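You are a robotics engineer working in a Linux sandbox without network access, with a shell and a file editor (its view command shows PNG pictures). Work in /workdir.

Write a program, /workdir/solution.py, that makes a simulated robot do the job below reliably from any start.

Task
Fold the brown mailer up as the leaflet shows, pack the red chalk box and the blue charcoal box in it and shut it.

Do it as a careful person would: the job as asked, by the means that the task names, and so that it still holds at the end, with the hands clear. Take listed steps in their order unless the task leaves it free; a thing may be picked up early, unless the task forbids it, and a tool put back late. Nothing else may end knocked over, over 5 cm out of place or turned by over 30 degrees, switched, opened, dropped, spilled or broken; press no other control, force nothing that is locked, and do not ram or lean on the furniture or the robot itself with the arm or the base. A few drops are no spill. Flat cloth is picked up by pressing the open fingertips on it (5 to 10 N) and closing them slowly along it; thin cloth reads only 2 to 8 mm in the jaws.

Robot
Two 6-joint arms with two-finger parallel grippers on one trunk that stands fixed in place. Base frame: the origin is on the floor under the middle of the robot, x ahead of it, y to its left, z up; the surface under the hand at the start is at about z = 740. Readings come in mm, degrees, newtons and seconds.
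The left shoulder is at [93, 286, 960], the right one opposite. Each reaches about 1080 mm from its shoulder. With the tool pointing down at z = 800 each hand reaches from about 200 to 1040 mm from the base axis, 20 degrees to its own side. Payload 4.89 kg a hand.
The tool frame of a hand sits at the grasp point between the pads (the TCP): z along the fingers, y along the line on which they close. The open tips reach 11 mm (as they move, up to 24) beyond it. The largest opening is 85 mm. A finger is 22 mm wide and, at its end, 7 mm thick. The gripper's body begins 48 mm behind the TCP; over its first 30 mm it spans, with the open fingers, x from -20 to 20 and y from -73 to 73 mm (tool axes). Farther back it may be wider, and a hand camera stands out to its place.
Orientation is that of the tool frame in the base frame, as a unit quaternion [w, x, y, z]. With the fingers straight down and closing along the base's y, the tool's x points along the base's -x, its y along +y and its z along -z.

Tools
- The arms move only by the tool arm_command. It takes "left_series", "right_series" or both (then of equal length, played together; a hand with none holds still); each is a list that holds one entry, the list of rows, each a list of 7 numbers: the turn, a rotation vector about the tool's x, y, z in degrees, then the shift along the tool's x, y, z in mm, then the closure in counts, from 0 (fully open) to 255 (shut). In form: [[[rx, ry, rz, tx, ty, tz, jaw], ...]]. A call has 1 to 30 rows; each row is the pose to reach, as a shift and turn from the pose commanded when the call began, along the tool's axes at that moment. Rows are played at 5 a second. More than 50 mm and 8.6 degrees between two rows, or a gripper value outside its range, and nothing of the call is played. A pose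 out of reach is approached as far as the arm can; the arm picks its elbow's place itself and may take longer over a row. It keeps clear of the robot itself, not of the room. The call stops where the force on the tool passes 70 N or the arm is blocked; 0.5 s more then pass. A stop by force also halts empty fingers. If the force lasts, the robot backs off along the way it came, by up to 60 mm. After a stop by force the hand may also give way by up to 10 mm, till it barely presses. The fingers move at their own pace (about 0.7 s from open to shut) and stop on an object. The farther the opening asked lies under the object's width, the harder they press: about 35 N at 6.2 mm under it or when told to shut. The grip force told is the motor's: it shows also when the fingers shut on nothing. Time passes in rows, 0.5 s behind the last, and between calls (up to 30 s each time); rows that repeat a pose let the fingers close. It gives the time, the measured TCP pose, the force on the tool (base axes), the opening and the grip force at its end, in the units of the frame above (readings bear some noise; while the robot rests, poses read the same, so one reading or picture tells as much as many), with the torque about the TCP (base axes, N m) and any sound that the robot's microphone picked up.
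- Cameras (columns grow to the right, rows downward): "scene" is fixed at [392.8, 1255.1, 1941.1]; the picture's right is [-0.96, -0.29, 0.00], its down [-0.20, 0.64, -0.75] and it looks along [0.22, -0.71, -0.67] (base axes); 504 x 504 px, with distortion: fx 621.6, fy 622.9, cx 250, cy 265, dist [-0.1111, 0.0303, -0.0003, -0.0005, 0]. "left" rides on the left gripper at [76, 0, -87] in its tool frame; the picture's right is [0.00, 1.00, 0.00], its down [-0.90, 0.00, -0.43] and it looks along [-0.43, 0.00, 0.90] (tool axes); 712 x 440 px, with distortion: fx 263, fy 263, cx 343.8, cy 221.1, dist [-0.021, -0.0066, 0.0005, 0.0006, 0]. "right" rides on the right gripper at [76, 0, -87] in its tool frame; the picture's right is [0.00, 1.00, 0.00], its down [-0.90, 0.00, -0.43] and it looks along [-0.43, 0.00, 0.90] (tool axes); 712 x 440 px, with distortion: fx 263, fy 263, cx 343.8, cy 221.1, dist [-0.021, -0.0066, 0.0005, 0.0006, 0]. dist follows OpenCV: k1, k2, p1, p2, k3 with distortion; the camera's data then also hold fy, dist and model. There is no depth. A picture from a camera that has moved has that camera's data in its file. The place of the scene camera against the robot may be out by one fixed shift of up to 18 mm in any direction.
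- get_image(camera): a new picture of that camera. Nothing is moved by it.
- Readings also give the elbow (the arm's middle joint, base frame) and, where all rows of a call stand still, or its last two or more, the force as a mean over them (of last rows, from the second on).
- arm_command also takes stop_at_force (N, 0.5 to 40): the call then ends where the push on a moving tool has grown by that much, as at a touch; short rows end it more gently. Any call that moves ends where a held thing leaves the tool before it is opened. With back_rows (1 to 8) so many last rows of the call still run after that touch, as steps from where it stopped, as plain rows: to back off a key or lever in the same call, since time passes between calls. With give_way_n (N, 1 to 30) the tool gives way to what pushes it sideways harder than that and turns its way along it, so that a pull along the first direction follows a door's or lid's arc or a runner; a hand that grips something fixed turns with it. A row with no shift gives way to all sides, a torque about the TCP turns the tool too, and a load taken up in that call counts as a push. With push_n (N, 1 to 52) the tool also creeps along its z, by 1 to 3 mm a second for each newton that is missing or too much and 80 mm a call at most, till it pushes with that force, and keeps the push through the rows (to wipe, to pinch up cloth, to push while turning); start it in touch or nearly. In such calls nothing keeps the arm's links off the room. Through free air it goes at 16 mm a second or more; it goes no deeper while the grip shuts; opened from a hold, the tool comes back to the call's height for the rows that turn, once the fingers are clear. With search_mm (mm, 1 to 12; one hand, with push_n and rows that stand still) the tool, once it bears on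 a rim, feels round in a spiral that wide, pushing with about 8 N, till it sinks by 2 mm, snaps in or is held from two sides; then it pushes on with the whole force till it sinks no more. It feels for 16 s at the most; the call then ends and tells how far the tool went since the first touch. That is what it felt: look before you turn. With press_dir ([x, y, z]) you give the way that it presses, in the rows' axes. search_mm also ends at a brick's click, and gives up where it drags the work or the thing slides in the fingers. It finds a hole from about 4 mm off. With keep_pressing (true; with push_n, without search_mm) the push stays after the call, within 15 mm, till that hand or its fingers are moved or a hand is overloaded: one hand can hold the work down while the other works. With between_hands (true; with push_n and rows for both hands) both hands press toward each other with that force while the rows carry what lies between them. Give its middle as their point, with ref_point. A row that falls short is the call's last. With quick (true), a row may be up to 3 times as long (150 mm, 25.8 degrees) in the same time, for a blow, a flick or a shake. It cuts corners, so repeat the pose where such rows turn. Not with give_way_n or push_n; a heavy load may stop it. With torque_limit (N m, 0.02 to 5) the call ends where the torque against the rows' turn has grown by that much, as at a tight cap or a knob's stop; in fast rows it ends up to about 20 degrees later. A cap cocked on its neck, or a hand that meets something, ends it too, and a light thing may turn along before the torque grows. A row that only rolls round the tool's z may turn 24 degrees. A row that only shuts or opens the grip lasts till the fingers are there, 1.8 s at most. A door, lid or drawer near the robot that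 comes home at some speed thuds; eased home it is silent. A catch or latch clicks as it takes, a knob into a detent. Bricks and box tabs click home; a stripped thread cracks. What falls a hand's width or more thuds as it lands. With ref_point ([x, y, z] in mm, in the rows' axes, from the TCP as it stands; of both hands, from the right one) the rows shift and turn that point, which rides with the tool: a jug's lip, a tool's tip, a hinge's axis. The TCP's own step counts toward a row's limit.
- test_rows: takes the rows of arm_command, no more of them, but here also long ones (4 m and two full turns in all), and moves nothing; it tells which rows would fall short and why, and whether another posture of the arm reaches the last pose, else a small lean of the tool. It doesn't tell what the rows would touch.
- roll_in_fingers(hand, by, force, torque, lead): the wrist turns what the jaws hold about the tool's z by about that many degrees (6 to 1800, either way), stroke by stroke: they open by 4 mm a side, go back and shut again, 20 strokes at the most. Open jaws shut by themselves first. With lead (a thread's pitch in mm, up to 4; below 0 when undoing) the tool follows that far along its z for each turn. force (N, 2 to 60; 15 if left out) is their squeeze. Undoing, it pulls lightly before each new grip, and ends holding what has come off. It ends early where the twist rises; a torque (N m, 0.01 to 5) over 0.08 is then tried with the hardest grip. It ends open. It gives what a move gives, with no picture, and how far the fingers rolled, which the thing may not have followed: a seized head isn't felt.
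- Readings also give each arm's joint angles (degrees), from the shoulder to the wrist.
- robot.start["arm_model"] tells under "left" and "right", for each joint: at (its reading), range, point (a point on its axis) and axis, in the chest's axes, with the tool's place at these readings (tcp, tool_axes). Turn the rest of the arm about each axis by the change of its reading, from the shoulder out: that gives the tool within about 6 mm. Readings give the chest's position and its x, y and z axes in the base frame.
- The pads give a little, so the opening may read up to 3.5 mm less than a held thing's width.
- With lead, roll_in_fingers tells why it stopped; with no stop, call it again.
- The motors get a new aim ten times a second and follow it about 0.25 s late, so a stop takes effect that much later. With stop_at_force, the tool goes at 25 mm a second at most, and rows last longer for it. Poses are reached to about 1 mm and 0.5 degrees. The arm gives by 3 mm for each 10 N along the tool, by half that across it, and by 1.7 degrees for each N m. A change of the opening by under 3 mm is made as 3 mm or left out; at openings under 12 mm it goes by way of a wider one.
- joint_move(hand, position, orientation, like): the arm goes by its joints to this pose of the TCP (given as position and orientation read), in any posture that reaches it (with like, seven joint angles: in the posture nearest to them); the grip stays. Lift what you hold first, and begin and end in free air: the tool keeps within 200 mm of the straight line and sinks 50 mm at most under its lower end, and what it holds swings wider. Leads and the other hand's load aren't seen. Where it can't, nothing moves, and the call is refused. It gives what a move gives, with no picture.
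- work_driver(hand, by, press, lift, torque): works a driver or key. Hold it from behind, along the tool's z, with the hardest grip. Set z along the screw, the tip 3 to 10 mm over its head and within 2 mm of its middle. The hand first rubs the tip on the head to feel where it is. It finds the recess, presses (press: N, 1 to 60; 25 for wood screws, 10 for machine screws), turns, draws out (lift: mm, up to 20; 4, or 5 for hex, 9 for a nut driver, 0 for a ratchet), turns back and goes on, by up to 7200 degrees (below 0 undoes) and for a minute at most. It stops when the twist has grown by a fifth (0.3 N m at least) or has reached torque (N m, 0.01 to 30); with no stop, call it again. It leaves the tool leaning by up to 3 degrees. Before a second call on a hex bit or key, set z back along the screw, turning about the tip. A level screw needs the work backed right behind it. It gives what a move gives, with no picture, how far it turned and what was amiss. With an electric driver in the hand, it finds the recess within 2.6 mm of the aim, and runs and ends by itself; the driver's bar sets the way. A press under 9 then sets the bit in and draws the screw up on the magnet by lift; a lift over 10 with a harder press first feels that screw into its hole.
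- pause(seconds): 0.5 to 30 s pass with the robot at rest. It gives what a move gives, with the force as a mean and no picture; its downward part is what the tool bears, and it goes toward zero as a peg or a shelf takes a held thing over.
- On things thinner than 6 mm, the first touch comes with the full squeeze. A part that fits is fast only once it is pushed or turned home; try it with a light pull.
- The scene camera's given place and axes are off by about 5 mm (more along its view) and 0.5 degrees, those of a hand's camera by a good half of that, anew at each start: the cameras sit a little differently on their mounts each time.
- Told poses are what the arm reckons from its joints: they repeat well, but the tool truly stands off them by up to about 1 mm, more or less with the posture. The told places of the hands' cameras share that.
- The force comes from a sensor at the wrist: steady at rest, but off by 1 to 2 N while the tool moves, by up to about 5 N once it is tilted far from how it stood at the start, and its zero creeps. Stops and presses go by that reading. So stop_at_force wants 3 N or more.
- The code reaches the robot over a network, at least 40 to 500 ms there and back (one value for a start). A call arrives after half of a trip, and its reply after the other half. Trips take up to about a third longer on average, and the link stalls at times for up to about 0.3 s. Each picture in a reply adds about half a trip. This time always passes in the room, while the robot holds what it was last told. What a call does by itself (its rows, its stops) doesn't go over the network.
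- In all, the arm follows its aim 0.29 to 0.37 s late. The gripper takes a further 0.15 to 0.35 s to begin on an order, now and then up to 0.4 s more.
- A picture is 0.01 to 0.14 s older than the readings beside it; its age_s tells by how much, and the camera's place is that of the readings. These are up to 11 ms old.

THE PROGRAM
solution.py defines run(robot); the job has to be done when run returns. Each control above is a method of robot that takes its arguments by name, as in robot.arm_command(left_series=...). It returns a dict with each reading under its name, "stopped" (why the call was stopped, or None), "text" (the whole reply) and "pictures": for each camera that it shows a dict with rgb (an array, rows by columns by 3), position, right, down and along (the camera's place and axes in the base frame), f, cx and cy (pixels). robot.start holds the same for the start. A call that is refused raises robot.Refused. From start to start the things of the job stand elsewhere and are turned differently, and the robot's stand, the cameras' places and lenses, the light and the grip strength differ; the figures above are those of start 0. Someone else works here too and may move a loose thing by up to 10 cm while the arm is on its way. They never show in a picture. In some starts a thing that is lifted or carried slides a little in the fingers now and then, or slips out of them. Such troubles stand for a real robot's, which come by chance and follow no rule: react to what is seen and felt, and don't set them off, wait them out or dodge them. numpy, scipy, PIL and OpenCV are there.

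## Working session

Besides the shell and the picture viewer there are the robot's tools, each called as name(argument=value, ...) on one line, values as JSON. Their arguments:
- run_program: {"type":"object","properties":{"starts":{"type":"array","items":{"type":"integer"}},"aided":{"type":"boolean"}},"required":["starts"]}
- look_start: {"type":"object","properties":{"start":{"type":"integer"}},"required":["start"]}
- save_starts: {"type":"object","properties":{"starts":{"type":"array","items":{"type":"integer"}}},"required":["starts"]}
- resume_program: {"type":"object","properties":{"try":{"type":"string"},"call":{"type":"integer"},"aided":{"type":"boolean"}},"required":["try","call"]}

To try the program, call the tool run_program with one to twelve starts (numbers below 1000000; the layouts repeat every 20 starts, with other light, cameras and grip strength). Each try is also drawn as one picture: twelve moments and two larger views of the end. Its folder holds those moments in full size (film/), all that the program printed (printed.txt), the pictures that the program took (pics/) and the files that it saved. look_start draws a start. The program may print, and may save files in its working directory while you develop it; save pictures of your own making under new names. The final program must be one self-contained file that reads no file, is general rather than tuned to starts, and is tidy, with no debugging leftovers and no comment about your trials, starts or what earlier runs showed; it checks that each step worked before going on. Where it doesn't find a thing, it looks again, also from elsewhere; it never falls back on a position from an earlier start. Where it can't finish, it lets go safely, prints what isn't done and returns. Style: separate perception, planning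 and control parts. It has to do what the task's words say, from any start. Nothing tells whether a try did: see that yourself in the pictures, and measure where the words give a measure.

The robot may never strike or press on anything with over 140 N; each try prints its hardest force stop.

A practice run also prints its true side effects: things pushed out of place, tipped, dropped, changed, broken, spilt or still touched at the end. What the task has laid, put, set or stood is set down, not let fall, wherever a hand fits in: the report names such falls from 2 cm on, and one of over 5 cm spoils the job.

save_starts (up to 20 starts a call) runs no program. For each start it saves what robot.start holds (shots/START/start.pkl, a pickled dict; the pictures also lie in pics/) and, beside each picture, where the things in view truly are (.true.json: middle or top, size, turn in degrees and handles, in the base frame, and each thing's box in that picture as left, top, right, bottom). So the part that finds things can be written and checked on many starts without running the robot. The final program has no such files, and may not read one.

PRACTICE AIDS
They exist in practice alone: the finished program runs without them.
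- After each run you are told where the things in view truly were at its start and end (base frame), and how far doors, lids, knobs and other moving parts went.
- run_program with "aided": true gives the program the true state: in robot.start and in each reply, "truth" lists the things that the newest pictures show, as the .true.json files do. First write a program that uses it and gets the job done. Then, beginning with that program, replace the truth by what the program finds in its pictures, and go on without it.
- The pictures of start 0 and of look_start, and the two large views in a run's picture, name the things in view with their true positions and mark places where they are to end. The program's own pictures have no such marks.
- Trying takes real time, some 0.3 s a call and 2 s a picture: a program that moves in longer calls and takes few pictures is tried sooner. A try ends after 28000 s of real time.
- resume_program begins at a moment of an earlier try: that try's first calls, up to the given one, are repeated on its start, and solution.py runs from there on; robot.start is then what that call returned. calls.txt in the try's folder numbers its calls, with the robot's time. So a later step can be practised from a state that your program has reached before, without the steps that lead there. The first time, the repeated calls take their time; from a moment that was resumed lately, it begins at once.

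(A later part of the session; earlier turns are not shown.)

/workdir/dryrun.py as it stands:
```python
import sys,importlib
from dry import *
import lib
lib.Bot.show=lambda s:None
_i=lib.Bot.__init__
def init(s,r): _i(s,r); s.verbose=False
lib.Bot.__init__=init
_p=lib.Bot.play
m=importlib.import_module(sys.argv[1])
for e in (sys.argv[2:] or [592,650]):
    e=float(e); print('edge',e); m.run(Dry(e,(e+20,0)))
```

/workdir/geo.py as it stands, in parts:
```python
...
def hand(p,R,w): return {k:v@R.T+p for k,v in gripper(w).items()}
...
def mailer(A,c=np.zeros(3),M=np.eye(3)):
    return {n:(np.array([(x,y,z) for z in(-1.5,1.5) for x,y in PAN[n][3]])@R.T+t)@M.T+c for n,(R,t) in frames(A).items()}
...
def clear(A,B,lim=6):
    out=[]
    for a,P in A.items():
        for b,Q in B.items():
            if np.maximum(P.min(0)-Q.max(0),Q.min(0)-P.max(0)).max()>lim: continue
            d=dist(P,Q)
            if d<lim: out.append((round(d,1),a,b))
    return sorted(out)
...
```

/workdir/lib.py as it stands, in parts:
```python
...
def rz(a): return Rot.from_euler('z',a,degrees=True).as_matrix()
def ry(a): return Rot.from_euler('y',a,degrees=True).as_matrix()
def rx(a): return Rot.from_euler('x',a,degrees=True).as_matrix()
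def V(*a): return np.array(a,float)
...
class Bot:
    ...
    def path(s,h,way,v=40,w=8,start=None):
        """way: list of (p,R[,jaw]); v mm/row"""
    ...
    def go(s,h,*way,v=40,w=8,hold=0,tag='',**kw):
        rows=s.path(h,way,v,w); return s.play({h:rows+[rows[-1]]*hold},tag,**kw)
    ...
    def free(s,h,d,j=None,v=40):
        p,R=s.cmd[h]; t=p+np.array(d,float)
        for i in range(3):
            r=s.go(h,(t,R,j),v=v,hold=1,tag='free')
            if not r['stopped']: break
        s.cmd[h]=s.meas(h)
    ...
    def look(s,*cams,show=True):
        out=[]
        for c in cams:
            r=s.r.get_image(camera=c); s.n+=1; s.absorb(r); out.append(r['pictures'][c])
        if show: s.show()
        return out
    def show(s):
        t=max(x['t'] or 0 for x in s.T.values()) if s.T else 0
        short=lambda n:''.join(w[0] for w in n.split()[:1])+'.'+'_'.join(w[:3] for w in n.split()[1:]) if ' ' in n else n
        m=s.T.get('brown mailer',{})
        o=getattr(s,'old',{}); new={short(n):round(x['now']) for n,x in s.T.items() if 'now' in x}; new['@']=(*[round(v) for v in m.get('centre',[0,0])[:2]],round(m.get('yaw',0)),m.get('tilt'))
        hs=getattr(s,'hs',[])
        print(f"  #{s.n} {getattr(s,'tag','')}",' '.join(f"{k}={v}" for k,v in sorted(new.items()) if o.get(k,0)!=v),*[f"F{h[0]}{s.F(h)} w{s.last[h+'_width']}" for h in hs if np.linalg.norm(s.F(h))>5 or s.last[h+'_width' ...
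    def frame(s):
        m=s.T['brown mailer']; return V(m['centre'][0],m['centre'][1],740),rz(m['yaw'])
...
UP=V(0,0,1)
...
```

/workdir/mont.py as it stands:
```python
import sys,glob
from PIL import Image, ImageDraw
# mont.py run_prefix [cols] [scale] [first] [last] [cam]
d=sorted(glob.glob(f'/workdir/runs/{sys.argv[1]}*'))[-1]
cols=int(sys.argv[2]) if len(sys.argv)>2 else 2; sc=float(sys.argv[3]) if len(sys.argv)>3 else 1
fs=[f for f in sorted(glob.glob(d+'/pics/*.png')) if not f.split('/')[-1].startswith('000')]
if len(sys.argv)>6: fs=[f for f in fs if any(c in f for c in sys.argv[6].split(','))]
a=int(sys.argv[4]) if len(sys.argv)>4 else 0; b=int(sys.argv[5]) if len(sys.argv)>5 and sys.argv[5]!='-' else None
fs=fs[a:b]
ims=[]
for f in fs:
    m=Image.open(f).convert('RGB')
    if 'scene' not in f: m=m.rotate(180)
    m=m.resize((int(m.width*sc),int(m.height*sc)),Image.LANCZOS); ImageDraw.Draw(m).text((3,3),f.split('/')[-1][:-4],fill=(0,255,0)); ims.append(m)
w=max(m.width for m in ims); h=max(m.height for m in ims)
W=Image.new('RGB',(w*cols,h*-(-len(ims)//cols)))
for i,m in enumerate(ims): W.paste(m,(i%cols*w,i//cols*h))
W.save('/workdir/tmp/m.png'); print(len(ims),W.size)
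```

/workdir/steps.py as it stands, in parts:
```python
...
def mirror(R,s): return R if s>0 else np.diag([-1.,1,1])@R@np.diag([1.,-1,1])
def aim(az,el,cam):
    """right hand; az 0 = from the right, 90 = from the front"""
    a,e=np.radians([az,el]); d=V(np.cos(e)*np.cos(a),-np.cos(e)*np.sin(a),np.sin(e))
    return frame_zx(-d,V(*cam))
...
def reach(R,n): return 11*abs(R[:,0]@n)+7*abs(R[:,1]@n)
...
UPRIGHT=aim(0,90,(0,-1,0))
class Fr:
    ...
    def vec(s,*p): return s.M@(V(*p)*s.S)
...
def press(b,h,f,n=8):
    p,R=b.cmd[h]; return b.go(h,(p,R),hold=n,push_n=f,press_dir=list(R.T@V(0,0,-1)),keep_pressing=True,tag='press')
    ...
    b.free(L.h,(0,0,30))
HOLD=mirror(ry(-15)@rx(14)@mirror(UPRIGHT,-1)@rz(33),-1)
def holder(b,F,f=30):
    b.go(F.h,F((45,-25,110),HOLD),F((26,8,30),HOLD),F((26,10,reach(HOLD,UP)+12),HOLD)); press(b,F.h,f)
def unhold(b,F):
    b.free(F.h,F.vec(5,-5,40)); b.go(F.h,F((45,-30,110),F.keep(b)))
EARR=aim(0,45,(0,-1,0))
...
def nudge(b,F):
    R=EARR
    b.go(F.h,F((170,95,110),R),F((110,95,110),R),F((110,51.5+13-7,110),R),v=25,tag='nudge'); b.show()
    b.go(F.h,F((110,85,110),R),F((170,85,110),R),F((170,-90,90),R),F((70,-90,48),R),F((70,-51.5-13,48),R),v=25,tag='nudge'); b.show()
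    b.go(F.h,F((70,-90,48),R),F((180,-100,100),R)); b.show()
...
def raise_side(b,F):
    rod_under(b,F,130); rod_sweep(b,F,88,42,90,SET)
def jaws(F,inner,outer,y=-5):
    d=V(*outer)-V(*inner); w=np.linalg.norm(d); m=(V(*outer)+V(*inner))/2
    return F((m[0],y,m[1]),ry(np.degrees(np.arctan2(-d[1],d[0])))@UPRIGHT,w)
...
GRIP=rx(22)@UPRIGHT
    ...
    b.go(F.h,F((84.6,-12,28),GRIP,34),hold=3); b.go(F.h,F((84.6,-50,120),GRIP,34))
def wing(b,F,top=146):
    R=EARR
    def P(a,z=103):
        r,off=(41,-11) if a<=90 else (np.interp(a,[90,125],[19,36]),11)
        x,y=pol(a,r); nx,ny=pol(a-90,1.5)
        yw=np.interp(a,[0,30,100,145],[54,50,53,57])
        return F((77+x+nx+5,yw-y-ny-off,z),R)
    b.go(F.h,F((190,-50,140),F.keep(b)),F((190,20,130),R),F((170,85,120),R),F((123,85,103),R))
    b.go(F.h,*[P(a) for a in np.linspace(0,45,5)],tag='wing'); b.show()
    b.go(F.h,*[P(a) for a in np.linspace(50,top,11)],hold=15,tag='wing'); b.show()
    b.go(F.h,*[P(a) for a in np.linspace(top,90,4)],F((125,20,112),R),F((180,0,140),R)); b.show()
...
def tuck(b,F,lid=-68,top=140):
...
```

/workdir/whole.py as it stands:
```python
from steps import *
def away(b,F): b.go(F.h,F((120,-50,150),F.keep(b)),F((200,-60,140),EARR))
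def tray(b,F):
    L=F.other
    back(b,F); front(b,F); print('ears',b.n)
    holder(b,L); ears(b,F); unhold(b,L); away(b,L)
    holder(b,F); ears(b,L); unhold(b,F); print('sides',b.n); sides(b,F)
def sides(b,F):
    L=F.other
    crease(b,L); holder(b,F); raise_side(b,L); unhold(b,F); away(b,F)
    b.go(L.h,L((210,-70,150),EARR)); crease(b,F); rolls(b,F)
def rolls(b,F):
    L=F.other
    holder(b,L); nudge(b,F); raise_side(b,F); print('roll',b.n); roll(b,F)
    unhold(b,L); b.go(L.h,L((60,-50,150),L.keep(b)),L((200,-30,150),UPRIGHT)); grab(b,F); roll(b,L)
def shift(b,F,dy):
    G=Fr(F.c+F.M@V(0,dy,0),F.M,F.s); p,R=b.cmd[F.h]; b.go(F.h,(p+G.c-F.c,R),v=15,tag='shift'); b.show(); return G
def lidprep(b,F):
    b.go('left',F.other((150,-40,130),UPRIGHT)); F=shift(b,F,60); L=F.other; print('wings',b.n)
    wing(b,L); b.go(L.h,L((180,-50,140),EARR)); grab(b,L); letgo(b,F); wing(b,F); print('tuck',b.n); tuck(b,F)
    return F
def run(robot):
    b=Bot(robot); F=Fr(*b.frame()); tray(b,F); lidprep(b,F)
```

resume_program(try="021_start9", call=83, aided=true)

```text
start 9: the program ran to its end; ended at 333 s after 27 calls; force stops 0; side effects: order mailer left side is still touched; order mailer left inner is still touched; picture: runs/023_start9/film.png
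truly, at the start (base frame, mm): brown mailer middle [739.0, 25.0, 741.0], turned -99.0 degrees; red chalk box middle [809.0, -238.0, 748.0], turned -54.0 degrees; brown mailer inside top [743.0, 24.0, 743.0], turned -99.0 degrees; blue charcoal box middle [843.0, 353.0, 748.0], turned 155.0 degrees; brown mailer right inner wall middle [710.0, -154.0, 741.0], turned to -0.0 degrees (shut 90.0, open 0.0); brown mailer right front ear middle [644.0, -69.0, 741.0], turned to -0.0 degrees (shut 90.0, open 0.0); brown mailer right wall top middle [715.0, -123.0, 741.0], turned to -0.0 degrees (shut 90.0, open 0.0); brown mailer left front ear middle [677.0, 143.0, 741.0], turned to -0.0 degrees (shut 90.0, open 0.0); brown mailer left inner wall middle [767.0, 204.0, 741.0], turned to -0.0 degrees (shut 90.0, open 0.0); brown mailer right outer wall middle [720.0, -91.0, 741.0], turned to -0.0 degrees (shut 90.0, open 0.0); brown mailer left wall top middle [762.0, 173.0, 741.0], turned to -0.0 degrees (shut 90.0, open 0.0); brown mailer left outer wall middle [757.0, 141.0, 741.0], turned to -0.0 degrees (shut 90.0, open 0.0); brown mailer right back ear middle [800.0, -94.0, 741.0], turned to 0.0 degrees (shut 90.0, open 0.0); brown mailer front wall middle [659.0, 37.0, 741.0], turned to 0.0 degrees (shut 90.0, open 0.0); brown mailer left back ear middle [833.0, 118.0, 741.0], turned to 0.0 degrees (shut 90.0, open 0.0)
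truly, at the end (base frame, mm): brown mailer middle [603.0, 15.0, 742.0], turned -89.0 degrees; red chalk box middle [810.0, -202.0, 748.0], turned -56.0 degrees; brown mailer inside top [607.0, 15.0, 743.0], turned -89.0 degrees; blue charcoal box middle [843.0, 353.0, 748.0], turned 155.0 degrees; brown mailer left wall top middle [601.0, 100.0, 799.0], turned to 91.0 degrees (shut 90.0, open 0.0); brown mailer left inner wall middle [601.0, 96.0, 771.0], turned to 89.5 degrees (shut 90.0, open 0.0); brown mailer left outer wall middle [601.0, 103.0, 771.0], turned to 89.6 degrees (shut 90.0, open 0.0); brown mailer left front ear middle [571.0, 99.0, 770.0], turned to 89.4 degrees (shut 90.0, open 0.0); brown mailer left back ear middle [631.0, 100.0, 770.0], turned to 89.4 degrees (shut 90.0, open 0.0); brown mailer lid middle [660.0, 16.0, 849.0], turned to -1.4 degrees (shut 90.0, open 0.0); brown mailer right lid wing middle [659.0, -82.0, 850.0], turned to 9.7 degrees (shut 90.0, open 0.0); brown mailer tuck flap middle [664.0, 16.0, 924.0], turned to 0.8 degrees (shut 90.0, open 0.0); brown mailer left lid wing middle [658.0, 114.0, 850.0], turned to 1.0 degrees (shut 90.0, open 0.0); brown mailer front wall middle [551.0, 13.0, 770.0], turned to 88.0 degrees (shut 90.0, open 0.0); brown mailer right wall top middle [605.0, -71.0, 800.0], turned to 77.8 degrees (shut 90.0, open 0.0); brown mailer back wall middle [656.0, 16.0, 771.0], turned to 87.8 degrees (shut 90.0, open 0.0)
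truly, parts that move: brown mailer right inner wall turns from 90 (shut) to 0 (open) degrees: -0 at the start, -0 to 110.4 on the way, 101.3 at the end; brown mailer right front ear turns from 90 (shut) to 0 (open) degrees: -0 at the start, -0 to 94.8 on the way, 89.4 at the end; brown mailer right wall top turns from 90 (shut) to 0 (open) degrees: -0 at the start, -0 to 78.8 on the way, 77.8 at the end; brown mailer left front ear turns from 90 (shut) to 0 (open) degrees: -0 at the start, -0 to 90 on the way, 89.4 at the end; brown mailer left inner wall turns from 90 (shut) to 0 (open) degrees: -0 at the start, -0 to 102.4 on the way, 89.5 at the end; brown mailer right outer wall turns from 90 (shut) to 0 (open) degrees: -0 at the start, -0 to 90.8 on the way, 89.6 at the end; brown mailer left wall top turns from 90 (shut) to 0 (open) degrees: -0 at the start, -0 to 91 on the way, 91 at the end; brown mailer left outer wall turns from 90 (shut) to 0 (open) degrees: -0 at the start, -0 to 90.4 on the way, 89.6 at the end
  #1  @=(610, 15, -89, 0) b.wal=79 f.wal=84 l.bac_ear=85 l.fro_ear=83 l.out_wal=48 l.wal_top=46 r.bac_ear=97 r.fro_ear=90 r.inn_wal=11 r.lid_win=10 r.out_wal=90 r.wal_top=76
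  #3 down b.wal=80 r.bac_ear=92 r.inn_wal=99 r.wal_top=72 Fr[1.4 3.  2.2] w14.4
  #9 pinch @=(608, 16, -89, 5) b.wal=81 l.inn_wal=1 l.lid_win=1 lid=1 r.bac_ear=90 r.inn_wal=110 r.wal_top=70 Fr[0.8 0.8 1.2] w9.2
  #11 click @=(606, 16, -89, 0) b.wal=82 l.bac_ear=84 lid=-1 r.inn_wal=102 r.wal_top=78 Fl[ 0.   0.7 20.9] w0.0
  #13  r.bac_ear=89 r.fro_ear=89 r.wal_top=79
  #16 plough l.bac_ear=90 l.fro_ear=90 l.inn_wal=8 l.out_wal=90 l.wal_top=79 r.wal_top=78 Fl[0.7 1.5 2.3] w49.6
  #18 down l.bac_ear=89 l.fro_ear=89 l.inn_wal=74 l.out_wal=89 l.wal_top=90 Fl[ 1.2 -1.4  3.4] w18.8
  #20 pinch @=(608, 16, -88, 12) l.inn_wal=81 l.wal_top=85 Fl[-4.2 -3.3 13.8] w18.0
  #22  b.wal=84 l.inn_wal=84 l.wal_top=82 r.inn_wal=101
#24 click t=328.7 r p[629.7  82.9 820. ] d[ 0.2 -0.9 -9.6] F[-6.2 -3.2 21.3] w0.0 g26.9 heard: click
  #24 click @=(603, 15, -89, 0) f.wal=88 l.inn_wal=90 l.out_wal=90 l.wal_top=91 lid=-2 t.fla=1 Fr[-6.2 -3.2 21.3] w0.0
  #26  b.wal=88 lid=-1
  #27
```

```bash
cd /workdir && cat > tmp/c2.py <<'E'
import sys; sys.path.insert(0,'/workdir')
from geo import *
from steps import *
F=Fr(V(0,0,0),np.eye(3)); L=F.other
A={'front wall':85,'back wall':85,'right front ear':90,'right back ear':90,'left front ear':90,'left back ear':90,'right outer wall':90,'right wall top':90,'right inner wall':90,'left outer wall':90,'left wall top':90,'left inner wall':90}
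M=mailer(A); del M['base']
f=lambda c:[(float(x[0]),)+x[1:] for x in c[:3]]
p,R,_=L((26,10,reach(HOLD,UP)+3),HOLD); H=hand(p,R,0); print('holder',f(clear(H,M,20)))
def jw(i,o,lean,y):
    d=V(*o)-V(*i); w=np.linalg.norm(d); m=(V(*o)+V(*i))/2
    p,R,_=F((m[0],y,m[1]),ry(np.degrees(np.arctan2(-d[1],d[0])))@rx(lean)@UPRIGHT,w); return hand(p,R,w)
M2={k:v for k,v in M.items() if 'right' not in k or 'wing' in k}
for lean,y in((0,-5),(20,0),(25,0),(25,4)):
  for i,o in(((43,63),(90,46)),((47,41.5),(90,32)),((58,24),(90,20)),((75,15),(90,15)),((80,15),(89,15))):
    G=jw(i,o,lean,y); print(lean,y,i,f(clear(G,H,20))[:2],'|',f(clear(G,M2,10)))
  for az,el,yb in ((12,48,24),(8,45,28),(12,45,30)):
    p,R,_=L((-85,yb,66),aim(az,el,(0,-1,0))); HB=hand(p,R,0); print('   thumb',az,el,yb,f(clear(HB,G,20)),f([c for c in clear(HB,M2,10)]))
E
python tmp/c2.py
```

```text
holder [(0.0, 'coupler+', 'left inner wall'), (0.0, 'coupler+', 'left wall top'), (0.2, 'coupler+', 'left outer wall')]
0 -5 (43, 63) [] | []
0 -5 (47, 41.5) [] | []
0 -5 (58, 24) [] | []
0 -5 (75, 15) [(18.0, 'coupler+', 'coupler-')] | []
0 -5 (80, 15) [(18.9, 'coupler+', 'coupler-')] | []
   thumb 12 48 24 [(0.0, 'back+', 'palm'), (0.0, 'back+', 'spring+'), (0.0, 'back-', 'palm')] [(0.0, 'block', 'lid'), (0.0, 'block', 'tuck flap')]
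   thumb 8 45 28 [(0.0, 'coupler-', 'block'), (0.0, 'coupler-', 'body'), (0.0, 'coupler-', 'palm')] [(0.0, 'block', 'lid'), (0.0, 'block', 'tuck flap'), (9.5, 'body', 'lid')]
   thumb 12 45 30 [(0.0, 'coupler-', 'block'), (0.0, 'coupler-', 'body'), (0.0, 'coupler-', 'palm')] [(0.0, 'block', 'lid'), (0.0, 'block', 'tuck flap')]
20 0 (43, 63) [(19.0, 'coupler+', 'coupler-'), (19.0, 'knuckle+', 'coupler-')] | []
20 0 (47, 41.5) [(12.3, 'coupler+', 'coupler-'), (17.2, 'knuckle+', 'coupler-')] | []
20 0 (58, 24) [(10.6, 'coupler+', 'coupler-'), (14.0, 'coupler+', 'driver-')] | []
20 0 (75, 15) [(4.1, 'coupler+', 'coupler-'), (6.2, 'driver+', 'coupler-')] | []
20 0 (80, 15) [(6.8, 'coupler+', 'coupler-'), (7.8, 'driver+', 'coupler-')] | []
   thumb 12 48 24 [(0.0, 'coupler-', 'block'), (1.1, 'driver-', 'block'), (2.9, 'knuckle-', 'block')] [(0.0, 'block', 'lid'), (0.0, 'block', 'tuck flap')]
   thumb 8 45 28 [(0.0, 'coupler-', 'block'), (5.5, 'knuckle-', 'block'), (8.6, 'driver-', 'block')] [(0.0, 'block', 'lid'), (0.0, 'block', 'tuck flap'), (9.5, 'body', 'lid')]
   thumb 12 45 30 [(0.0, 'coupler-', 'block'), (5.8, 'knuckle-', 'block'), (6.3, 'driver-', 'block')] [(0.0, 'block', 'lid'), (0.0, 'block', 'tuck flap')]
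25 0 (43, 63) [(16.1, 'knuckle+', 'coupler-'), (16.2, 'coupler+', 'coupler-')] | []
25 0 (47, 41.5) [(11.7, 'coupler+', 'coupler-'), (15.7, 'coupler+', 'driver-')] | []
25 0 (58, 24) [(10.4, 'coupler+', 'coupler-'), (13.6, 'coupler+', 'driver-')] | []
25 0 (75, 15) [(4.1, 'coupler+', 'coupler-'), (6.2, 'driver+', 'coupler-')] | []
25 0 (80, 15) [(6.8, 'coupler+', 'coupler-'), (7.8, 'driver+', 'coupler-')] | []
   thumb 12 48 24 [(0.0, 'coupler-', 'block'), (4.6, 'palm', 'block'), (6.8, 'knuckle-', 'block')] [(0.0, 'block', 'lid'), (0.0, 'block', 'tuck flap')]
   thumb 8 45 28 [(3.7, 'coupler-', 'block'), (9.6, 'palm', 'block'), (9.9, 'knuckle-', 'block')] [(0.0, 'block', 'lid'), (0.0, 'block', 'tuck flap'), (9.5, 'body', 'lid')]
   thumb 12 45 30 [(2.5, 'coupler-', 'block'), (8.2, 'palm', 'block'), (10.1, 'knuckle-', 'block')] [(0.0, 'block', 'lid'), (0.0, 'block', 'tuck flap')]
25 4 (43, 63) [(17.4, 'knuckle+', 'coupler-'), (17.6, 'coupler+', 'coupler-')] | []
25 4 (47, 41.5) [(11.3, 'coupler+', 'coupler-'), (16.3, 'coupler+', 'driver-')] | []
25 4 (58, 24) [(9.8, 'coupler+', 'coupler-'), (12.4, 'driver+', 'coupler-')] | []
25 4 (75, 15) [(4.0, 'coupler+', 'coupler-'), (5.4, 'driver+', 'coupler-')] | []
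25 4 (80, 15) [(7.2, 'coupler+', 'coupler-'), (7.5, 'driver+', 'coupler-')] | []
   thumb 12 48 24 [(0.0, 'coupler-', 'block'), (4.6, 'palm', 'block'), (5.1, 'knuckle-', 'block')] [(0.0, 'block', 'lid'), (0.0, 'block', 'tuck flap')]
   thumb 8 45 28 [(0.0, 'coupler-', 'block'), (8.3, 'knuckle-', 'block'), (9.6, 'palm', 'block')] [(0.0, 'block', 'lid'), (0.0, 'block', 'tuck flap'), (9.5, 'body', 'lid')]
   thumb 12 45 30 [(0.0, 'coupler-', 'block'), (8.2, 'palm', 'block'), (8.4, 'knuckle-', 'block')] [(0.0, 'block', 'lid'), (0.0, 'block', 'tuck flap')]
```

```bash
cd /workdir && cat > tmp/c2.py <<'E'
import sys; sys.path.insert(0,'/workdir')
from geo import *
from steps import *
F=Fr(V(0,0,0),np.eye(3)); L=F.other
A={'front wall':88,'back wall':88,'right front ear':90,'right back ear':90,'left front ear':90,'left back ear':90,'right outer wall':90,'right wall top':90,'right inner wall':90,'left outer wall':90,'left wall top':90,'left inner wall':90}
M=mailer(A); del M['base']
f=lambda c:[(float(x[0]),)+x[1:] for x in c[:2]]
p,R,_=L((26,10,reach(HOLD,UP)+3),HOLD); H=hand(p,R,0)
def jw(i,o,lean,y):
    d=V(*o)-V(*i); w=np.linalg.norm(d); m=(V(*o)+V(*i))/2
    p,R,_=F((m[0],y,m[1]),ry(np.degrees(np.arctan2(-d[1],d[0])))@rx(lean)@UPRIGHT,w); return hand(p,R,w)
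M2={k:v for k,v in M.items() if 'right' not in k or 'wing' in k}
for lean,y in((0,0),(4,4),(6,8)):
  for i,o in(((75,15),(90,15)),((80,15),(89,15)),((73,15),(96,15))):
    G=jw(i,o,lean,y); print(lean,y,i,f(clear(G,H,20))[:2],'|',f(clear(G,M2,10)))
  for az,el,yb in ((30,40,-35),(45,40,-35),(60,40,-35),(45,30,-35),(60,50,-37)):
   for cam in((0,-1,0),(0,0,-1)):
    p,R,_=L((-85,yb,68),aim(az,el,cam)); HB=hand(p,R,0); print('   thumb',az,el,yb,cam,f(clear(HB,G,20)),f([c for c in clear(HB,M2,10)]))
E
python tmp/c2.py
```

```text
0 0 (75, 15) [] | [(0.0, 'block', 'lid'), (0.0, 'block', 'right lid wing')]
0 0 (80, 15) [] | [(0.0, 'block', 'lid'), (0.0, 'block', 'right lid wing')]
0 0 (73, 15) [] | [(0.0, 'block', 'lid'), (0.0, 'block', 'right lid wing')]
   thumb 30 40 -35 (0, -1, 0) [(0.0, 'coupler-', 'cam'), (1.2, 'coupler-', 'mount')] [(6.2, 'pad+', 'front wall'), (6.9, 'back+', 'front wall')]
   thumb 30 40 -35 (0, 0, -1) [(1.5, 'coupler-', 'cam'), (5.0, 'coupler+', 'coupler+')] [(6.5, 'pad-', 'front wall'), (7.3, 'back-', 'front wall')]
   thumb 45 40 -35 (0, -1, 0) [(0.0, 'coupler-', 'cam'), (0.0, 'coupler-', 'mount')] [(5.6, 'pad+', 'front wall'), (5.9, 'back+', 'front wall')]
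   thumb 45 40 -35 (0, 0, -1) [(0.0, 'coupler-', 'cam'), (0.0, 'palm', 'cam')] [(5.5, 'pad-', 'front wall'), (7.5, 'back-', 'front wall')]
   thumb 60 40 -35 (0, -1, 0) [(0.0, 'coupler-', 'cam'), (0.0, 'palm', 'cam')] [(5.2, 'pad+', 'front wall'), (5.9, 'back+', 'front wall')]
   thumb 60 40 -35 (0, 0, -1) [(0.0, 'coupler-', 'cam'), (0.0, 'palm', 'cam')] [(5.3, 'pad-', 'front wall'), (7.7, 'pad+', 'front wall')]
   thumb 45 30 -35 (0, -1, 0) [(0.0, 'coupler-', 'cam'), (2.9, 'driver-', 'cam')] [(3.0, 'back+', 'front wall'), (4.4, 'pad+', 'front wall')]
   thumb 45 30 -35 (0, 0, -1) [(6.9, 'palm', 'cam'), (7.7, 'back+', 'spring+')] [(4.4, 'pad-', 'front wall'), (6.0, 'back-', 'front wall')]
   thumb 60 50 -37 (0, -1, 0) [(0.0, 'coupler-', 'cam'), (0.0, 'coupler-', 'mount')] [(4.9, 'pad+', 'front wall'), (6.8, 'back+', 'front wall')]
   thumb 60 50 -37 (0, 0, -1) [(0.0, 'coupler-', 'cam'), (0.0, 'palm', 'cam')] [(4.5, 'pad-', 'front wall'), (7.1, 'pad+', 'front wall')]
4 4 (75, 15) [(19.9, 'coupler+', 'coupler-')] | [(2.8, 'block', 'lid'), (2.8, 'block', 'right lid wing')]
4 4 (80, 15) [] | [(2.8, 'block', 'lid'), (2.8, 'block', 'right lid wing')]
4 4 (73, 15) [] | [(2.8, 'block', 'lid'), (2.8, 'block', 'right lid wing')]
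   thumb 30 40 -35 (0, -1, 0) [(0.0, 'coupler-', 'cam'), (0.0, 'coupler-', 'mount')] [(6.2, 'pad+', 'front wall'), (6.9, 'back+', 'front wall')]
   thumb 30 40 -35 (0, 0, -1) [(0.0, 'coupler-', 'cam'), (2.7, 'coupler+', 'coupler+')] [(6.5, 'pad-', 'front wall'), (7.3, 'back-', 'front wall')]
   thumb 45 40 -35 (0, -1, 0) [(0.0, 'coupler-', 'cam'), (0.0, 'coupler-', 'mount')] [(5.6, 'pad+', 'front wall'), (5.9, 'back+', 'front wall')]
   thumb 45 40 -35 (0, 0, -1) [(0.0, 'coupler-', 'cam'), (0.0, 'palm', 'cam')] [(5.5, 'pad-', 'front wall'), (7.5, 'back-', 'front wall')]
   thumb 60 40 -35 (0, -1, 0) [(0.0, 'coupler-', 'cam'), (0.0, 'coupler-', 'mount')] [(5.2, 'pad+', 'front wall'), (5.9, 'back+', 'front wall')]
   thumb 60 40 -35 (0, 0, -1) [(0.0, 'coupler-', 'cam'), (0.0, 'palm', 'cam')] [(5.3, 'pad-', 'front wall'), (7.7, 'pad+', 'front wall')]
   thumb 45 30 -35 (0, -1, 0) [(0.0, 'coupler-', 'cam'), (3.1, 'palm', 'cam')] [(3.0, 'back+', 'front wall'), (4.4, 'pad+', 'front wall')]
   thumb 45 30 -35 (0, 0, -1) [(1.4, 'coupler-', 'cam'), (3.1, 'palm', 'cam')] [(4.4, 'pad-', 'front wall'), (6.0, 'back-', 'front wall')]
   thumb 60 50 -37 (0, -1, 0) [(0.0, 'coupler-', 'cam'), (0.0, 'coupler-', 'mount')] [(4.9, 'pad+', 'front wall'), (6.8, 'back+', 'front wall')]
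   thumb 60 50 -37 (0, 0, -1) [(0.0, 'coupler-', 'cam'), (0.0, 'palm', 'cam')] [(4.5, 'pad-', 'front wall'), (7.1, 'pad+', 'front wall')]
6 8 (75, 15) [] | [(2.7, 'block', 'lid'), (2.7, 'block', 'right lid wing')]
6 8 (80, 15) [] | [(2.7, 'block', 'lid'), (2.7, 'block', 'right lid wing')]
6 8 (73, 15) [] | [(2.7, 'block', 'lid'), (2.7, 'block', 'right lid wing')]
   thumb 30 40 -35 (0, -1, 0) [(0.0, 'coupler-', 'cam'), (0.0, 'coupler-', 'mount')] [(6.2, 'pad+', 'front wall'), (6.9, 'back+', 'front wall')]
   thumb 30 40 -35 (0, 0, -1) [(0.0, 'coupler-', 'cam'), (3.3, 'knuckle-', 'cam')] [(6.5, 'pad-', 'front wall'), (7.3, 'back-', 'front wall')]
   thumb 45 40 -35 (0, -1, 0) [(0.0, 'coupler-', 'cam'), (0.0, 'coupler-', 'mount')] [(5.6, 'pad+', 'front wall'), (5.9, 'back+', 'front wall')]
   thumb 45 40 -35 (0, 0, -1) [(0.0, 'coupler-', 'cam'), (0.0, 'palm', 'cam')] [(5.5, 'pad-', 'front wall'), (7.5, 'back-', 'front wall')]
   thumb 60 40 -35 (0, -1, 0) [(0.0, 'coupler-', 'cam'), (0.0, 'coupler-', 'mount')] [(5.2, 'pad+', 'front wall'), (5.9, 'back+', 'front wall')]
   thumb 60 40 -35 (0, 0, -1) [(0.0, 'coupler-', 'cam'), (0.0, 'palm', 'cam')] [(5.3, 'pad-', 'front wall'), (7.7, 'pad+', 'front wall')]
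   thumb 45 30 -35 (0, -1, 0) [(0.0, 'coupler-', 'cam'), (1.7, 'knuckle-', 'cam')] [(3.0, 'back+', 'front wall'), (4.4, 'pad+', 'front wall')]
   thumb 45 30 -35 (0, 0, -1) [(0.0, 'coupler-', 'cam'), (3.1, 'palm', 'cam')] [(4.4, 'pad-', 'front wall'), (6.0, 'back-', 'front wall')]
   thumb 60 50 -37 (0, -1, 0) [(0.0, 'coupler-', 'cam'), (0.0, 'coupler-', 'mount')] [(4.9, 'pad+', 'front wall'), (6.8, 'back+', 'front wall')]
   thumb 60 50 -37 (0, 0, -1) [(0.0, 'coupler-', 'cam'), (0.0, 'knuckle-', 'cam')] [(4.5, 'pad-', 'front wall'), (7.1, 'pad+', 'front wall')]
```

```bash
cd /workdir && cat > tmp/c2.py <<'E'
import sys; sys.path.insert(0,'/workdir')
from geo import *
from steps import *
F=Fr(V(0,0,0),np.eye(3)); L=F.other
A={'front wall':84,'back wall':81,'right front ear':90,'right back ear':90,'left front ear':87,'left back ear':87,'right outer wall':90,'right wall top':90,'right inner wall':90,'left outer wall':48,'left wall top':46}
M=mailer(A); del M['base']
f=lambda c:[(float(x[0]),)+x[1:] for x in c[:2]]
def jw(i,o,lean,y):
    d=V(*o)-V(*i); w=np.linalg.norm(d); m=(V(*o)+V(*i))/2
    p,R,_=F((m[0],y,m[1]),ry(np.degrees(np.arctan2(-d[1],d[0])))@rx(lean)@UPRIGHT,w); return hand(p,R,w)
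M2={k:v for k,v in M.items() if 'right' not in k or 'wing' in k}
for hx,a,b_,c in((26,15,14,33),(26,20,14,33),(26,20,16,25),(30,17,16,25),(24,22,18,20)):
  HOLD=mirror(ry(-a)@rx(b_)@mirror(UPRIGHT,-1)@rz(c),-1)
  p,R,_=L((hx,10,reach(HOLD,UP)+3),HOLD); H=hand(p,R,0); print(hx,a,b_,c,f(clear(H,M,20)))
  for lean,y in((26,-4),):
   for i,o in(((47,41.5),(90,32)),((55,18),(90,16)),((68,20),(90,20)),((80,25),(89,25))):
    G=jw(i,o,lean,y); print('   ',i,f(clear(G,H,20))[:1],'|',f(clear(G,M2,10)))
E
python tmp/c2.py
```

```text
26 15 14 33 [(9.7, 'coupler+', 'left back ear'), (14.3, 'coupler+', 'left inner wall')]
    (47, 41.5) [(12.2, 'coupler+', 'coupler-')] | []
    (55, 18) [(1.8, 'coupler+', 'coupler-')] | [(9.6, 'spring+', 'front wall')]
    (68, 20) [(4.2, 'coupler+', 'coupler-')] | []
    (80, 25) [(11.4, 'coupler+', 'coupler-')] | []
26 20 14 33 [(5.1, 'coupler+', 'left back ear'), (8.7, 'coupler+', 'left inner wall')]
    (47, 41.5) [] | []
    (55, 18) [(8.6, 'coupler+', 'coupler-')] | [(9.6, 'spring+', 'front wall')]
    (68, 20) [(9.8, 'coupler+', 'coupler-')] | []
    (80, 25) [(16.5, 'coupler+', 'coupler-')] | []
26 20 16 25 [(7.1, 'coupler+', 'left back ear'), (7.1, 'coupler+', 'left inner wall')]
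    (47, 41.5) [(18.5, 'coupler+', 'coupler-')] | []
    (55, 18) [(7.0, 'coupler+', 'coupler-')] | [(9.6, 'spring+', 'front wall')]
    (68, 20) [(8.4, 'coupler+', 'coupler-')] | []
    (80, 25) [(14.7, 'coupler+', 'coupler-')] | []
30 17 16 25 [(6.2, 'coupler+', 'left inner wall'), (7.7, 'driver+', 'left inner wall')]
    (47, 41.5) [(17.5, 'coupler+', 'coupler-')] | []
    (55, 18) [(6.4, 'coupler+', 'coupler-')] | [(9.6, 'spring+', 'front wall')]
    (68, 20) [(8.2, 'coupler+', 'coupler-')] | []
    (80, 25) [(14.9, 'coupler+', 'coupler-')] | []
24 22 18 20 [(1.8, 'coupler+', 'left front ear'), (7.2, 'coupler+', 'left back ear')]
    (47, 41.5) [(19.2, 'coupler+', 'coupler-')] | []
    (55, 18) [(7.8, 'coupler+', 'coupler-')] | [(9.6, 'spring+', 'front wall')]
    (68, 20) [(8.9, 'coupler+', 'coupler-')] | []
    (80, 25) [(15.1, 'coupler+', 'coupler-')] | []
```

```bash
cd /workdir && python - <<'E'
s=open('steps.py').read()
a=s.index("def jaws("); z=s.index("def wing(")
s=s[:a]+'''GRIP=rx(27)@UPRIGHT; THUMB=aim(12,48,(0,-1,0))
def jaws(F,inner,outer,y=-6):
    d=V(*outer)-V(*inner); w=np.linalg.norm(d); m=(V(*outer)+V(*inner))/2
    return F((m[0],y,m[1]),ry(np.degrees(np.arctan2(-d[1],d[0])))@GRIP,w)
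def roll(b,F):
    O=lambda x,z:jaws(F,(x-47,z+17),(x,z))
    b.go(F.h,O(220,120),O(215,62),v=30)
    b.go(F.h,O(130,62),O(108,52),O(90,47),v=10,tag='plough'); b.show()
    b.go(F.h,*[jaws(F,i,o) for i,o in(((47,42),(90,32)),((56,21),(90,16)))],v=3,w=1.5,tag='down'); b.show()
    b.go(F.h,*[jaws(F,i,o) for i,o in(((68,20),(90,18)),((77,25),(90,25)))],v=1.5,w=1.5,tag='in'); b.show()
    b.go(F.h,F((84.6,-6,26),GRIP,7),hold=5,tag='pinch'); b.show()
def click(b,F):
    L=F.other
    b.go(L.h,L((30,-10,130),THUMB),L((-30,26,95),THUMB),L((-84,26,80),THUMB),L((-84,26,72),THUMB),v=25,hold=2)
    press(b,L.h,20,12); b.show()
    b.go(F.h,F((84.6,-6,26),GRIP,20),hold=4,tag='open'); b.show()
    b.go(F.h,F((84.6,-6,26),GRIP,8),hold=4,tag='shut'); b.show()
    b.free(L.h,F.vec(-8,0,25)); b.go(L.h,L((30,-10,130),THUMB)); b.show()
def grab(b,F):
    b.go(F.h,F((84.6,-50,120),GRIP,34),F((84.6,-6,26),GRIP,34),v=25); b.go(F.h,F((84.6,-6,26),GRIP,7),hold=6,tag='grab'); b.show()
def letgo(b,F):
    b.go(F.h,F((84.6,-6,26),GRIP,30),hold=3); b.go(F.h,F((84.6,-50,120),GRIP,30))
'''+s[z:]
s=s.replace("HOLD=mirror(ry(-15)","HOLD=mirror(ry(-18)")
open('steps.py','w').write(s)
s=open('whole.py').read()
a=s.index("    holder(b,L); nudge"); z=s.index("def shift")
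s=s[:a]+'''    holder(b,L); nudge(b,F); raise_side(b,F); print('roll',b.n); rolls2(b,F)
def rolls2(b,F):
    L=F.other
    roll(b,F); unhold(b,L); b.go(L.h,L((90,-30,140),THUMB)); click(b,F)
    b.go(L.h,L((180,-10,140),GRIP)); roll(b,L); letgo(b,F); b.go(F.h,F((100,-30,140),THUMB)); click(b,L)
'''+s[z:]
a=s.index("def lidprep"); z=s.index("def run")
s=s[:a]+'''def lidprep(b,F):
    L=F.other; away(b,F); L=shift(b,L,60); F=L.other; print('wings',b.n)
    wing(b,F); b.go(F.h,F((180,-50,140),EARR)); grab(b,F); letgo(b,L); wing(b,L); print('tuck',b.n); tuck(b,L)
    return F
'''+s[z:]
open('whole.py','w').write(s)
E
python dryrun.py whole 592
cat > solution.py <<'E'
import sys; sys.path.insert(0,'/workdir')
from whole import *
def run(robot):
    b=Bot(robot); b.look('right'); b.verbose=2
    F=Fr(*b.frame()); L=F.other
    unhold(b,L); holder(b,L)
    rolls2(b,F); F=Fr(*b.frame()); b.look('right'); lidprep(b,F); b.look('right','left')
E
```

```text
edge 592.0
ears 16
sides 39
  !! call 40 {'hands': (13.9, 'knuckle-', 'block', 12)}
  !! call 41 {'hands': (13.9, 'knuckle-', 'block', 0)}
  !! call 43 {'hands': (10.1, 'pad-', 'spring+', 14)}
  !! call 44 {'hands': (10.1, 'pad-', 'spring+', 0)}
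  !! call 61 {'hands': (10.1, 'spring-', 'pad+', 14)}
  !! call 62 {'hands': (10.1, 'spring-', 'pad+', 0)}
roll 74
  !! call 77 {'hands': (14.0, 'coupler-', 'coupler+', 11)}
  !! call 78 {'hands': (10.4, 'coupler-', 'coupler+', 8)}
  !! call 79 {'hands': (12.1, 'coupler-', 'coupler+', 0)}
  !! call 83 {'hands': (6.5, 'palm', 'block', 10)}
  !! call 84 {'hands': (6.5, 'palm', 'block', 0)}
  !! call 85 {'hands': (6.4, 'palm', 'block', 0)}
  !! call 86 {'hands': (6.5, 'palm', 'block', 0)}
  !! call 87 {'hands': (11.8, 'coupler-', 'block', 0)}
  !! call 98 {'hands': (6.5, 'block', 'palm', 10)}
  !! call 99 {'hands': (6.5, 'block', 'palm', 0)}
  !! call 100 {'hands': (6.4, 'block', 'palm', 0)}
  !! call 101 {'hands': (6.5, 'block', 'palm', 0)}
  !! call 102 {'hands': (11.8, 'block', 'coupler+', 0)}
wings 105
tuck 118
  !! call 123 {'hands': (11.0, 'w3', 'w3', 4)}
  !! call 124 {'hands': (11.0, 'w3', 'w3', 2)}
```

resume_program(try="021_start9", call=81, aided=true)

```text
start 9: the program ran to its end; ended at 418 s after 64 calls; force stops 0; side effects: order mailer right side is still touched; order mailer right inner is still touched; picture: runs/024_start9/film.png
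truly, at the start (base frame, mm): brown mailer middle [739.0, 25.0, 741.0], turned -99.0 degrees; red chalk box middle [809.0, -238.0, 748.0], turned -54.0 degrees; brown mailer inside top [743.0, 24.0, 743.0], turned -99.0 degrees; blue charcoal box middle [843.0, 353.0, 748.0], turned 155.0 degrees; brown mailer right inner wall middle [710.0, -154.0, 741.0], turned to -0.0 degrees (shut 90.0, open 0.0); brown mailer right front ear middle [644.0, -69.0, 741.0], turned to -0.0 degrees (shut 90.0, open 0.0); brown mailer right wall top middle [715.0, -123.0, 741.0], turned to -0.0 degrees (shut 90.0, open 0.0); brown mailer left front ear middle [677.0, 143.0, 741.0], turned to -0.0 degrees (shut 90.0, open 0.0); brown mailer left inner wall middle [767.0, 204.0, 741.0], turned to -0.0 degrees (shut 90.0, open 0.0); brown mailer right outer wall middle [720.0, -91.0, 741.0], turned to -0.0 degrees (shut 90.0, open 0.0); brown mailer left wall top middle [762.0, 173.0, 741.0], turned to -0.0 degrees (shut 90.0, open 0.0); brown mailer left outer wall middle [757.0, 141.0, 741.0], turned to -0.0 degrees (shut 90.0, open 0.0); brown mailer right back ear middle [800.0, -94.0, 741.0], turned to 0.0 degrees (shut 90.0, open 0.0); brown mailer front wall middle [659.0, 37.0, 741.0], turned to 0.0 degrees (shut 90.0, open 0.0); brown mailer left back ear middle [833.0, 118.0, 741.0], turned to 0.0 degrees (shut 90.0, open 0.0)
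truly, at the end (base frame, mm): brown mailer middle [670.0, 18.0, 742.0], turned -89.0 degrees; red chalk box middle [810.0, -202.0, 748.0], turned -56.0 degrees; brown mailer inside top [674.0, 18.0, 744.0], turned -89.0 degrees; blue charcoal box middle [843.0, 353.0, 748.0], turned 155.0 degrees; brown mailer right wall top middle [673.0, -67.0, 800.0], turned to 84.3 degrees (shut 90.0, open 0.0); brown mailer right inner wall middle [672.0, -64.0, 773.0], turned to 96.2 degrees (shut 90.0, open 0.0); brown mailer right front ear middle [643.0, -68.0, 770.0], turned to 89.5 degrees (shut 90.0, open 0.0); brown mailer right outer wall middle [672.0, -71.0, 771.0], turned to 89.6 degrees (shut 90.0, open 0.0); brown mailer front wall middle [619.0, 17.0, 771.0], turned to 89.5 degrees (shut 90.0, open 0.0); brown mailer right lid wing middle [736.0, -61.0, 853.0], turned to 82.1 degrees (shut 90.0, open 0.0); brown mailer back wall middle [723.0, 19.0, 771.0], turned to 89.3 degrees (shut 90.0, open 0.0); brown mailer lid middle [752.0, 19.0, 840.0], turned to -33.8 degrees (shut 90.0, open 0.0); brown mailer left inner wall middle [669.0, 99.0, 772.0], turned to 89.3 degrees (shut 90.0, open 0.0); brown mailer left wall top middle [670.0, 103.0, 800.0], turned to 90.0 degrees (shut 90.0, open 0.0); brown mailer left outer wall middle [669.0, 106.0, 771.0], turned to 89.5 degrees (shut 90.0, open 0.0); brown mailer tuck flap middle [763.0, 20.0, 899.0], turned to 79.1 degrees (shut 90.0, open 0.0)
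truly, parts that move: brown mailer right inner wall turns from 90 (shut) to 0 (open) degrees: -0 at the start, -0 to 110.8 on the way, 96.2 at the end; brown mailer right front ear turns from 90 (shut) to 0 (open) degrees: -0 at the start, -27.9 to 152.1 on the way, 89.5 at the end; brown mailer right wall top turns from 90 (shut) to 0 (open) degrees: -0 at the start, -0 to 86 on the way, 84.3 at the end; brown mailer left front ear turns from 90 (shut) to 0 (open) degrees: -0 at the start, -27.9 to 146.7 on the way, 89.4 at the end; brown mailer left inner wall turns from 90 (shut) to 0 (open) degrees: -0 at the start, -0 to 110.3 on the way, 89.3 at the end; brown mailer right outer wall turns from 90 (shut) to 0 (open) degrees: -0 at the start, -0 to 90.9 on the way, 89.6 at the end; brown mailer left wall top turns from 90 (shut) to 0 (open) degrees: -0 at the start, -0 to 99.3 on the way, 90 at the end; brown mailer left outer wall turns from 90 (shut) to 0 (open) degrees: -0 at the start, -0 to 90.4 on the way, 89.5 at the end
-0.1] w33.2
  #12 in @=(609, 17, -89, 0) r.bac_ear=89 r.inn_wal=106 r.wal_top=69 Fr[ 1.5  1.6 -3. ] w12.8
  #13 pinch b.wal=81 r.bac_ear=90 r.fro_ear=90 r.inn_wal=111 Fr[-1.  -0.2 -2.6] w9.2
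  #18 press @=(610, 17, -89, 0) b.wal=82 r.inn_wal=109 r.wal_top=71 Fl[-3.2  0.3 19.9] w0.0
#19 open t=306.3 r p[595.1 -68.8 787.1] d[ 0.4  0.1 -0.1] F[ 0.3  1.3 -1.3] w19.6 g0.0 heard: click
  #19 open r.bac_ear=89 r.fro_ear=89 r.inn_wal=99 r.wal_top=80 Fr[ 0.3  1.3 -1.3] w19.6
  #20 shut b.wal=86 f.wal=87 lid=-2 r.inn_wal=95 r.wal_top=86 Fr[ 0.3 -0.5 -1.5] w9.6
  #22  b.wal=88 f.wal=88 lid=-1
  #25 plough @=(610, 16, -89, 4) l.bac_ear=90 l.fro_ear=90 l.inn_wal=8 l.out_wal=90 l.wal_top=89 r.inn_wal=94 Fl[-0.3  2.4  1.8] w50.4
  #27 down @=(612, 15, -89, 2) l.inn_wal=49 l.wal_top=99 r.inn_wal=95 Fl[0.  0.4 3.1] w34.4
  #28 in @=(612, 17, -89, 1) l.bac_ear=89 l.fro_ear=89 l.inn_wal=97 l.out_wal=89 l.wal_top=75 r.bac_ear=90 r.fro_ear=90 Fl[ 0.2 -1.4  0.8] w15.9
  #29 pinch @=(612, 16, -89, 1) l.bac_ear=90 l.fro_ear=90 l.inn_wal=110 l.out_wal=90 l.wal_top=70 Fl[-0.3  2.1 -0.7] w9.2
#34 press t=342.1 r p[631.4  83.7 822.9] d[-0.1 -1.2 -6.7] F[-2.7 -3.3 21.3] w0.0 g27.3 heard: click
  #34 press @=(610, 16, -89, 3) f.wal=89 l.bac_ear=89 l.fro_ear=89 l.inn_wal=98 l.wal_top=82 lid=-2 r.bac_ear=89 r.fro_ear=89 r.wal_top=84 Fr[-2.7 -3.3 21.3] w0.0
  #35 open @=(635, 24, -73, 0) b.wal=89 l.inn_wal=88 l.wal_top=92 lid=-1 Fl[-1.2  0.8  0.4] w20.0
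  #36 shut @=(620, 19, -83, 2) l.inn_wal=89 Fl[-0.2  9.   0.3] w11.6
  #38  @=(611, 16, -89, 0) l.bac_ear=90 l.fro_ear=90 l.wal_top=91
  #39  
  #41 shift @=(669, 16, -89, 0) Fl[-0.5  0.3  0.6] w9.6
wings 41
  #43 wing @=(668, 17, -90, 1) f.wal=90 r.bac_ear=90 r.lid_win=30
  #44 wing @=(672, 17, -88, 1) r.bac_ear=89 r.lid_win=145
  #45  @=(671, 16, -89, 0) b.wal=90 r.lid_win=82
  #48 grab @=(671, 17, -89, 0) r.bac_ear=90 r.fro_ear=90 r.inn_wal=96 Fr[-0.7 -1.4 -1.2] w9.6
  #52 wing @=(668, 18, -87, 1) l.fro_ear=89 l.lid_win=27 l.wal_top=90
  #53 wing @=(672, 18, -90, 1) l.bac_ear=89 l.lid_win=145
  #54  @=(671, 18, -89, 0) l.lid_win=82
tuck 54
  #56 tuckgrip  Fl[0.  0.2 0.7] w2.8
  #57 tuck @=(672, 18, -90, 1) b.wal=86 lid=-12 r.bac_ear=89 r.fro_ear=89 t.fla=37 Fl[-2.9 -2.   4.3] w3.2
  #58 tuck @=(671, 18, -89, 1) lid=-35 t.fla=88 Fl[-1.3 -2.   5.3] w2.8
  #59 tuck b.wal=87 lid=-61 t.fla=138 Fl[-1.1 -0.6  3.7] w2.8
  #60 back b.wal=89 lid=-36 r.fro_ear=90 t.fla=80 Fl[-1.  -0.3 -0.2] w2.8
  #62  @=(670, 18, -89, 1) lid=-34 t.fla=79
  #64
```

```bash
cd /workdir
tail -3 runs/024_start9/calls.txt; python mont.py 024 2 0.9
```

```text
143 417.6 s arm_command
144 417.8 s get_image
145 418.1 s get_image
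4 (1280, 792)
```

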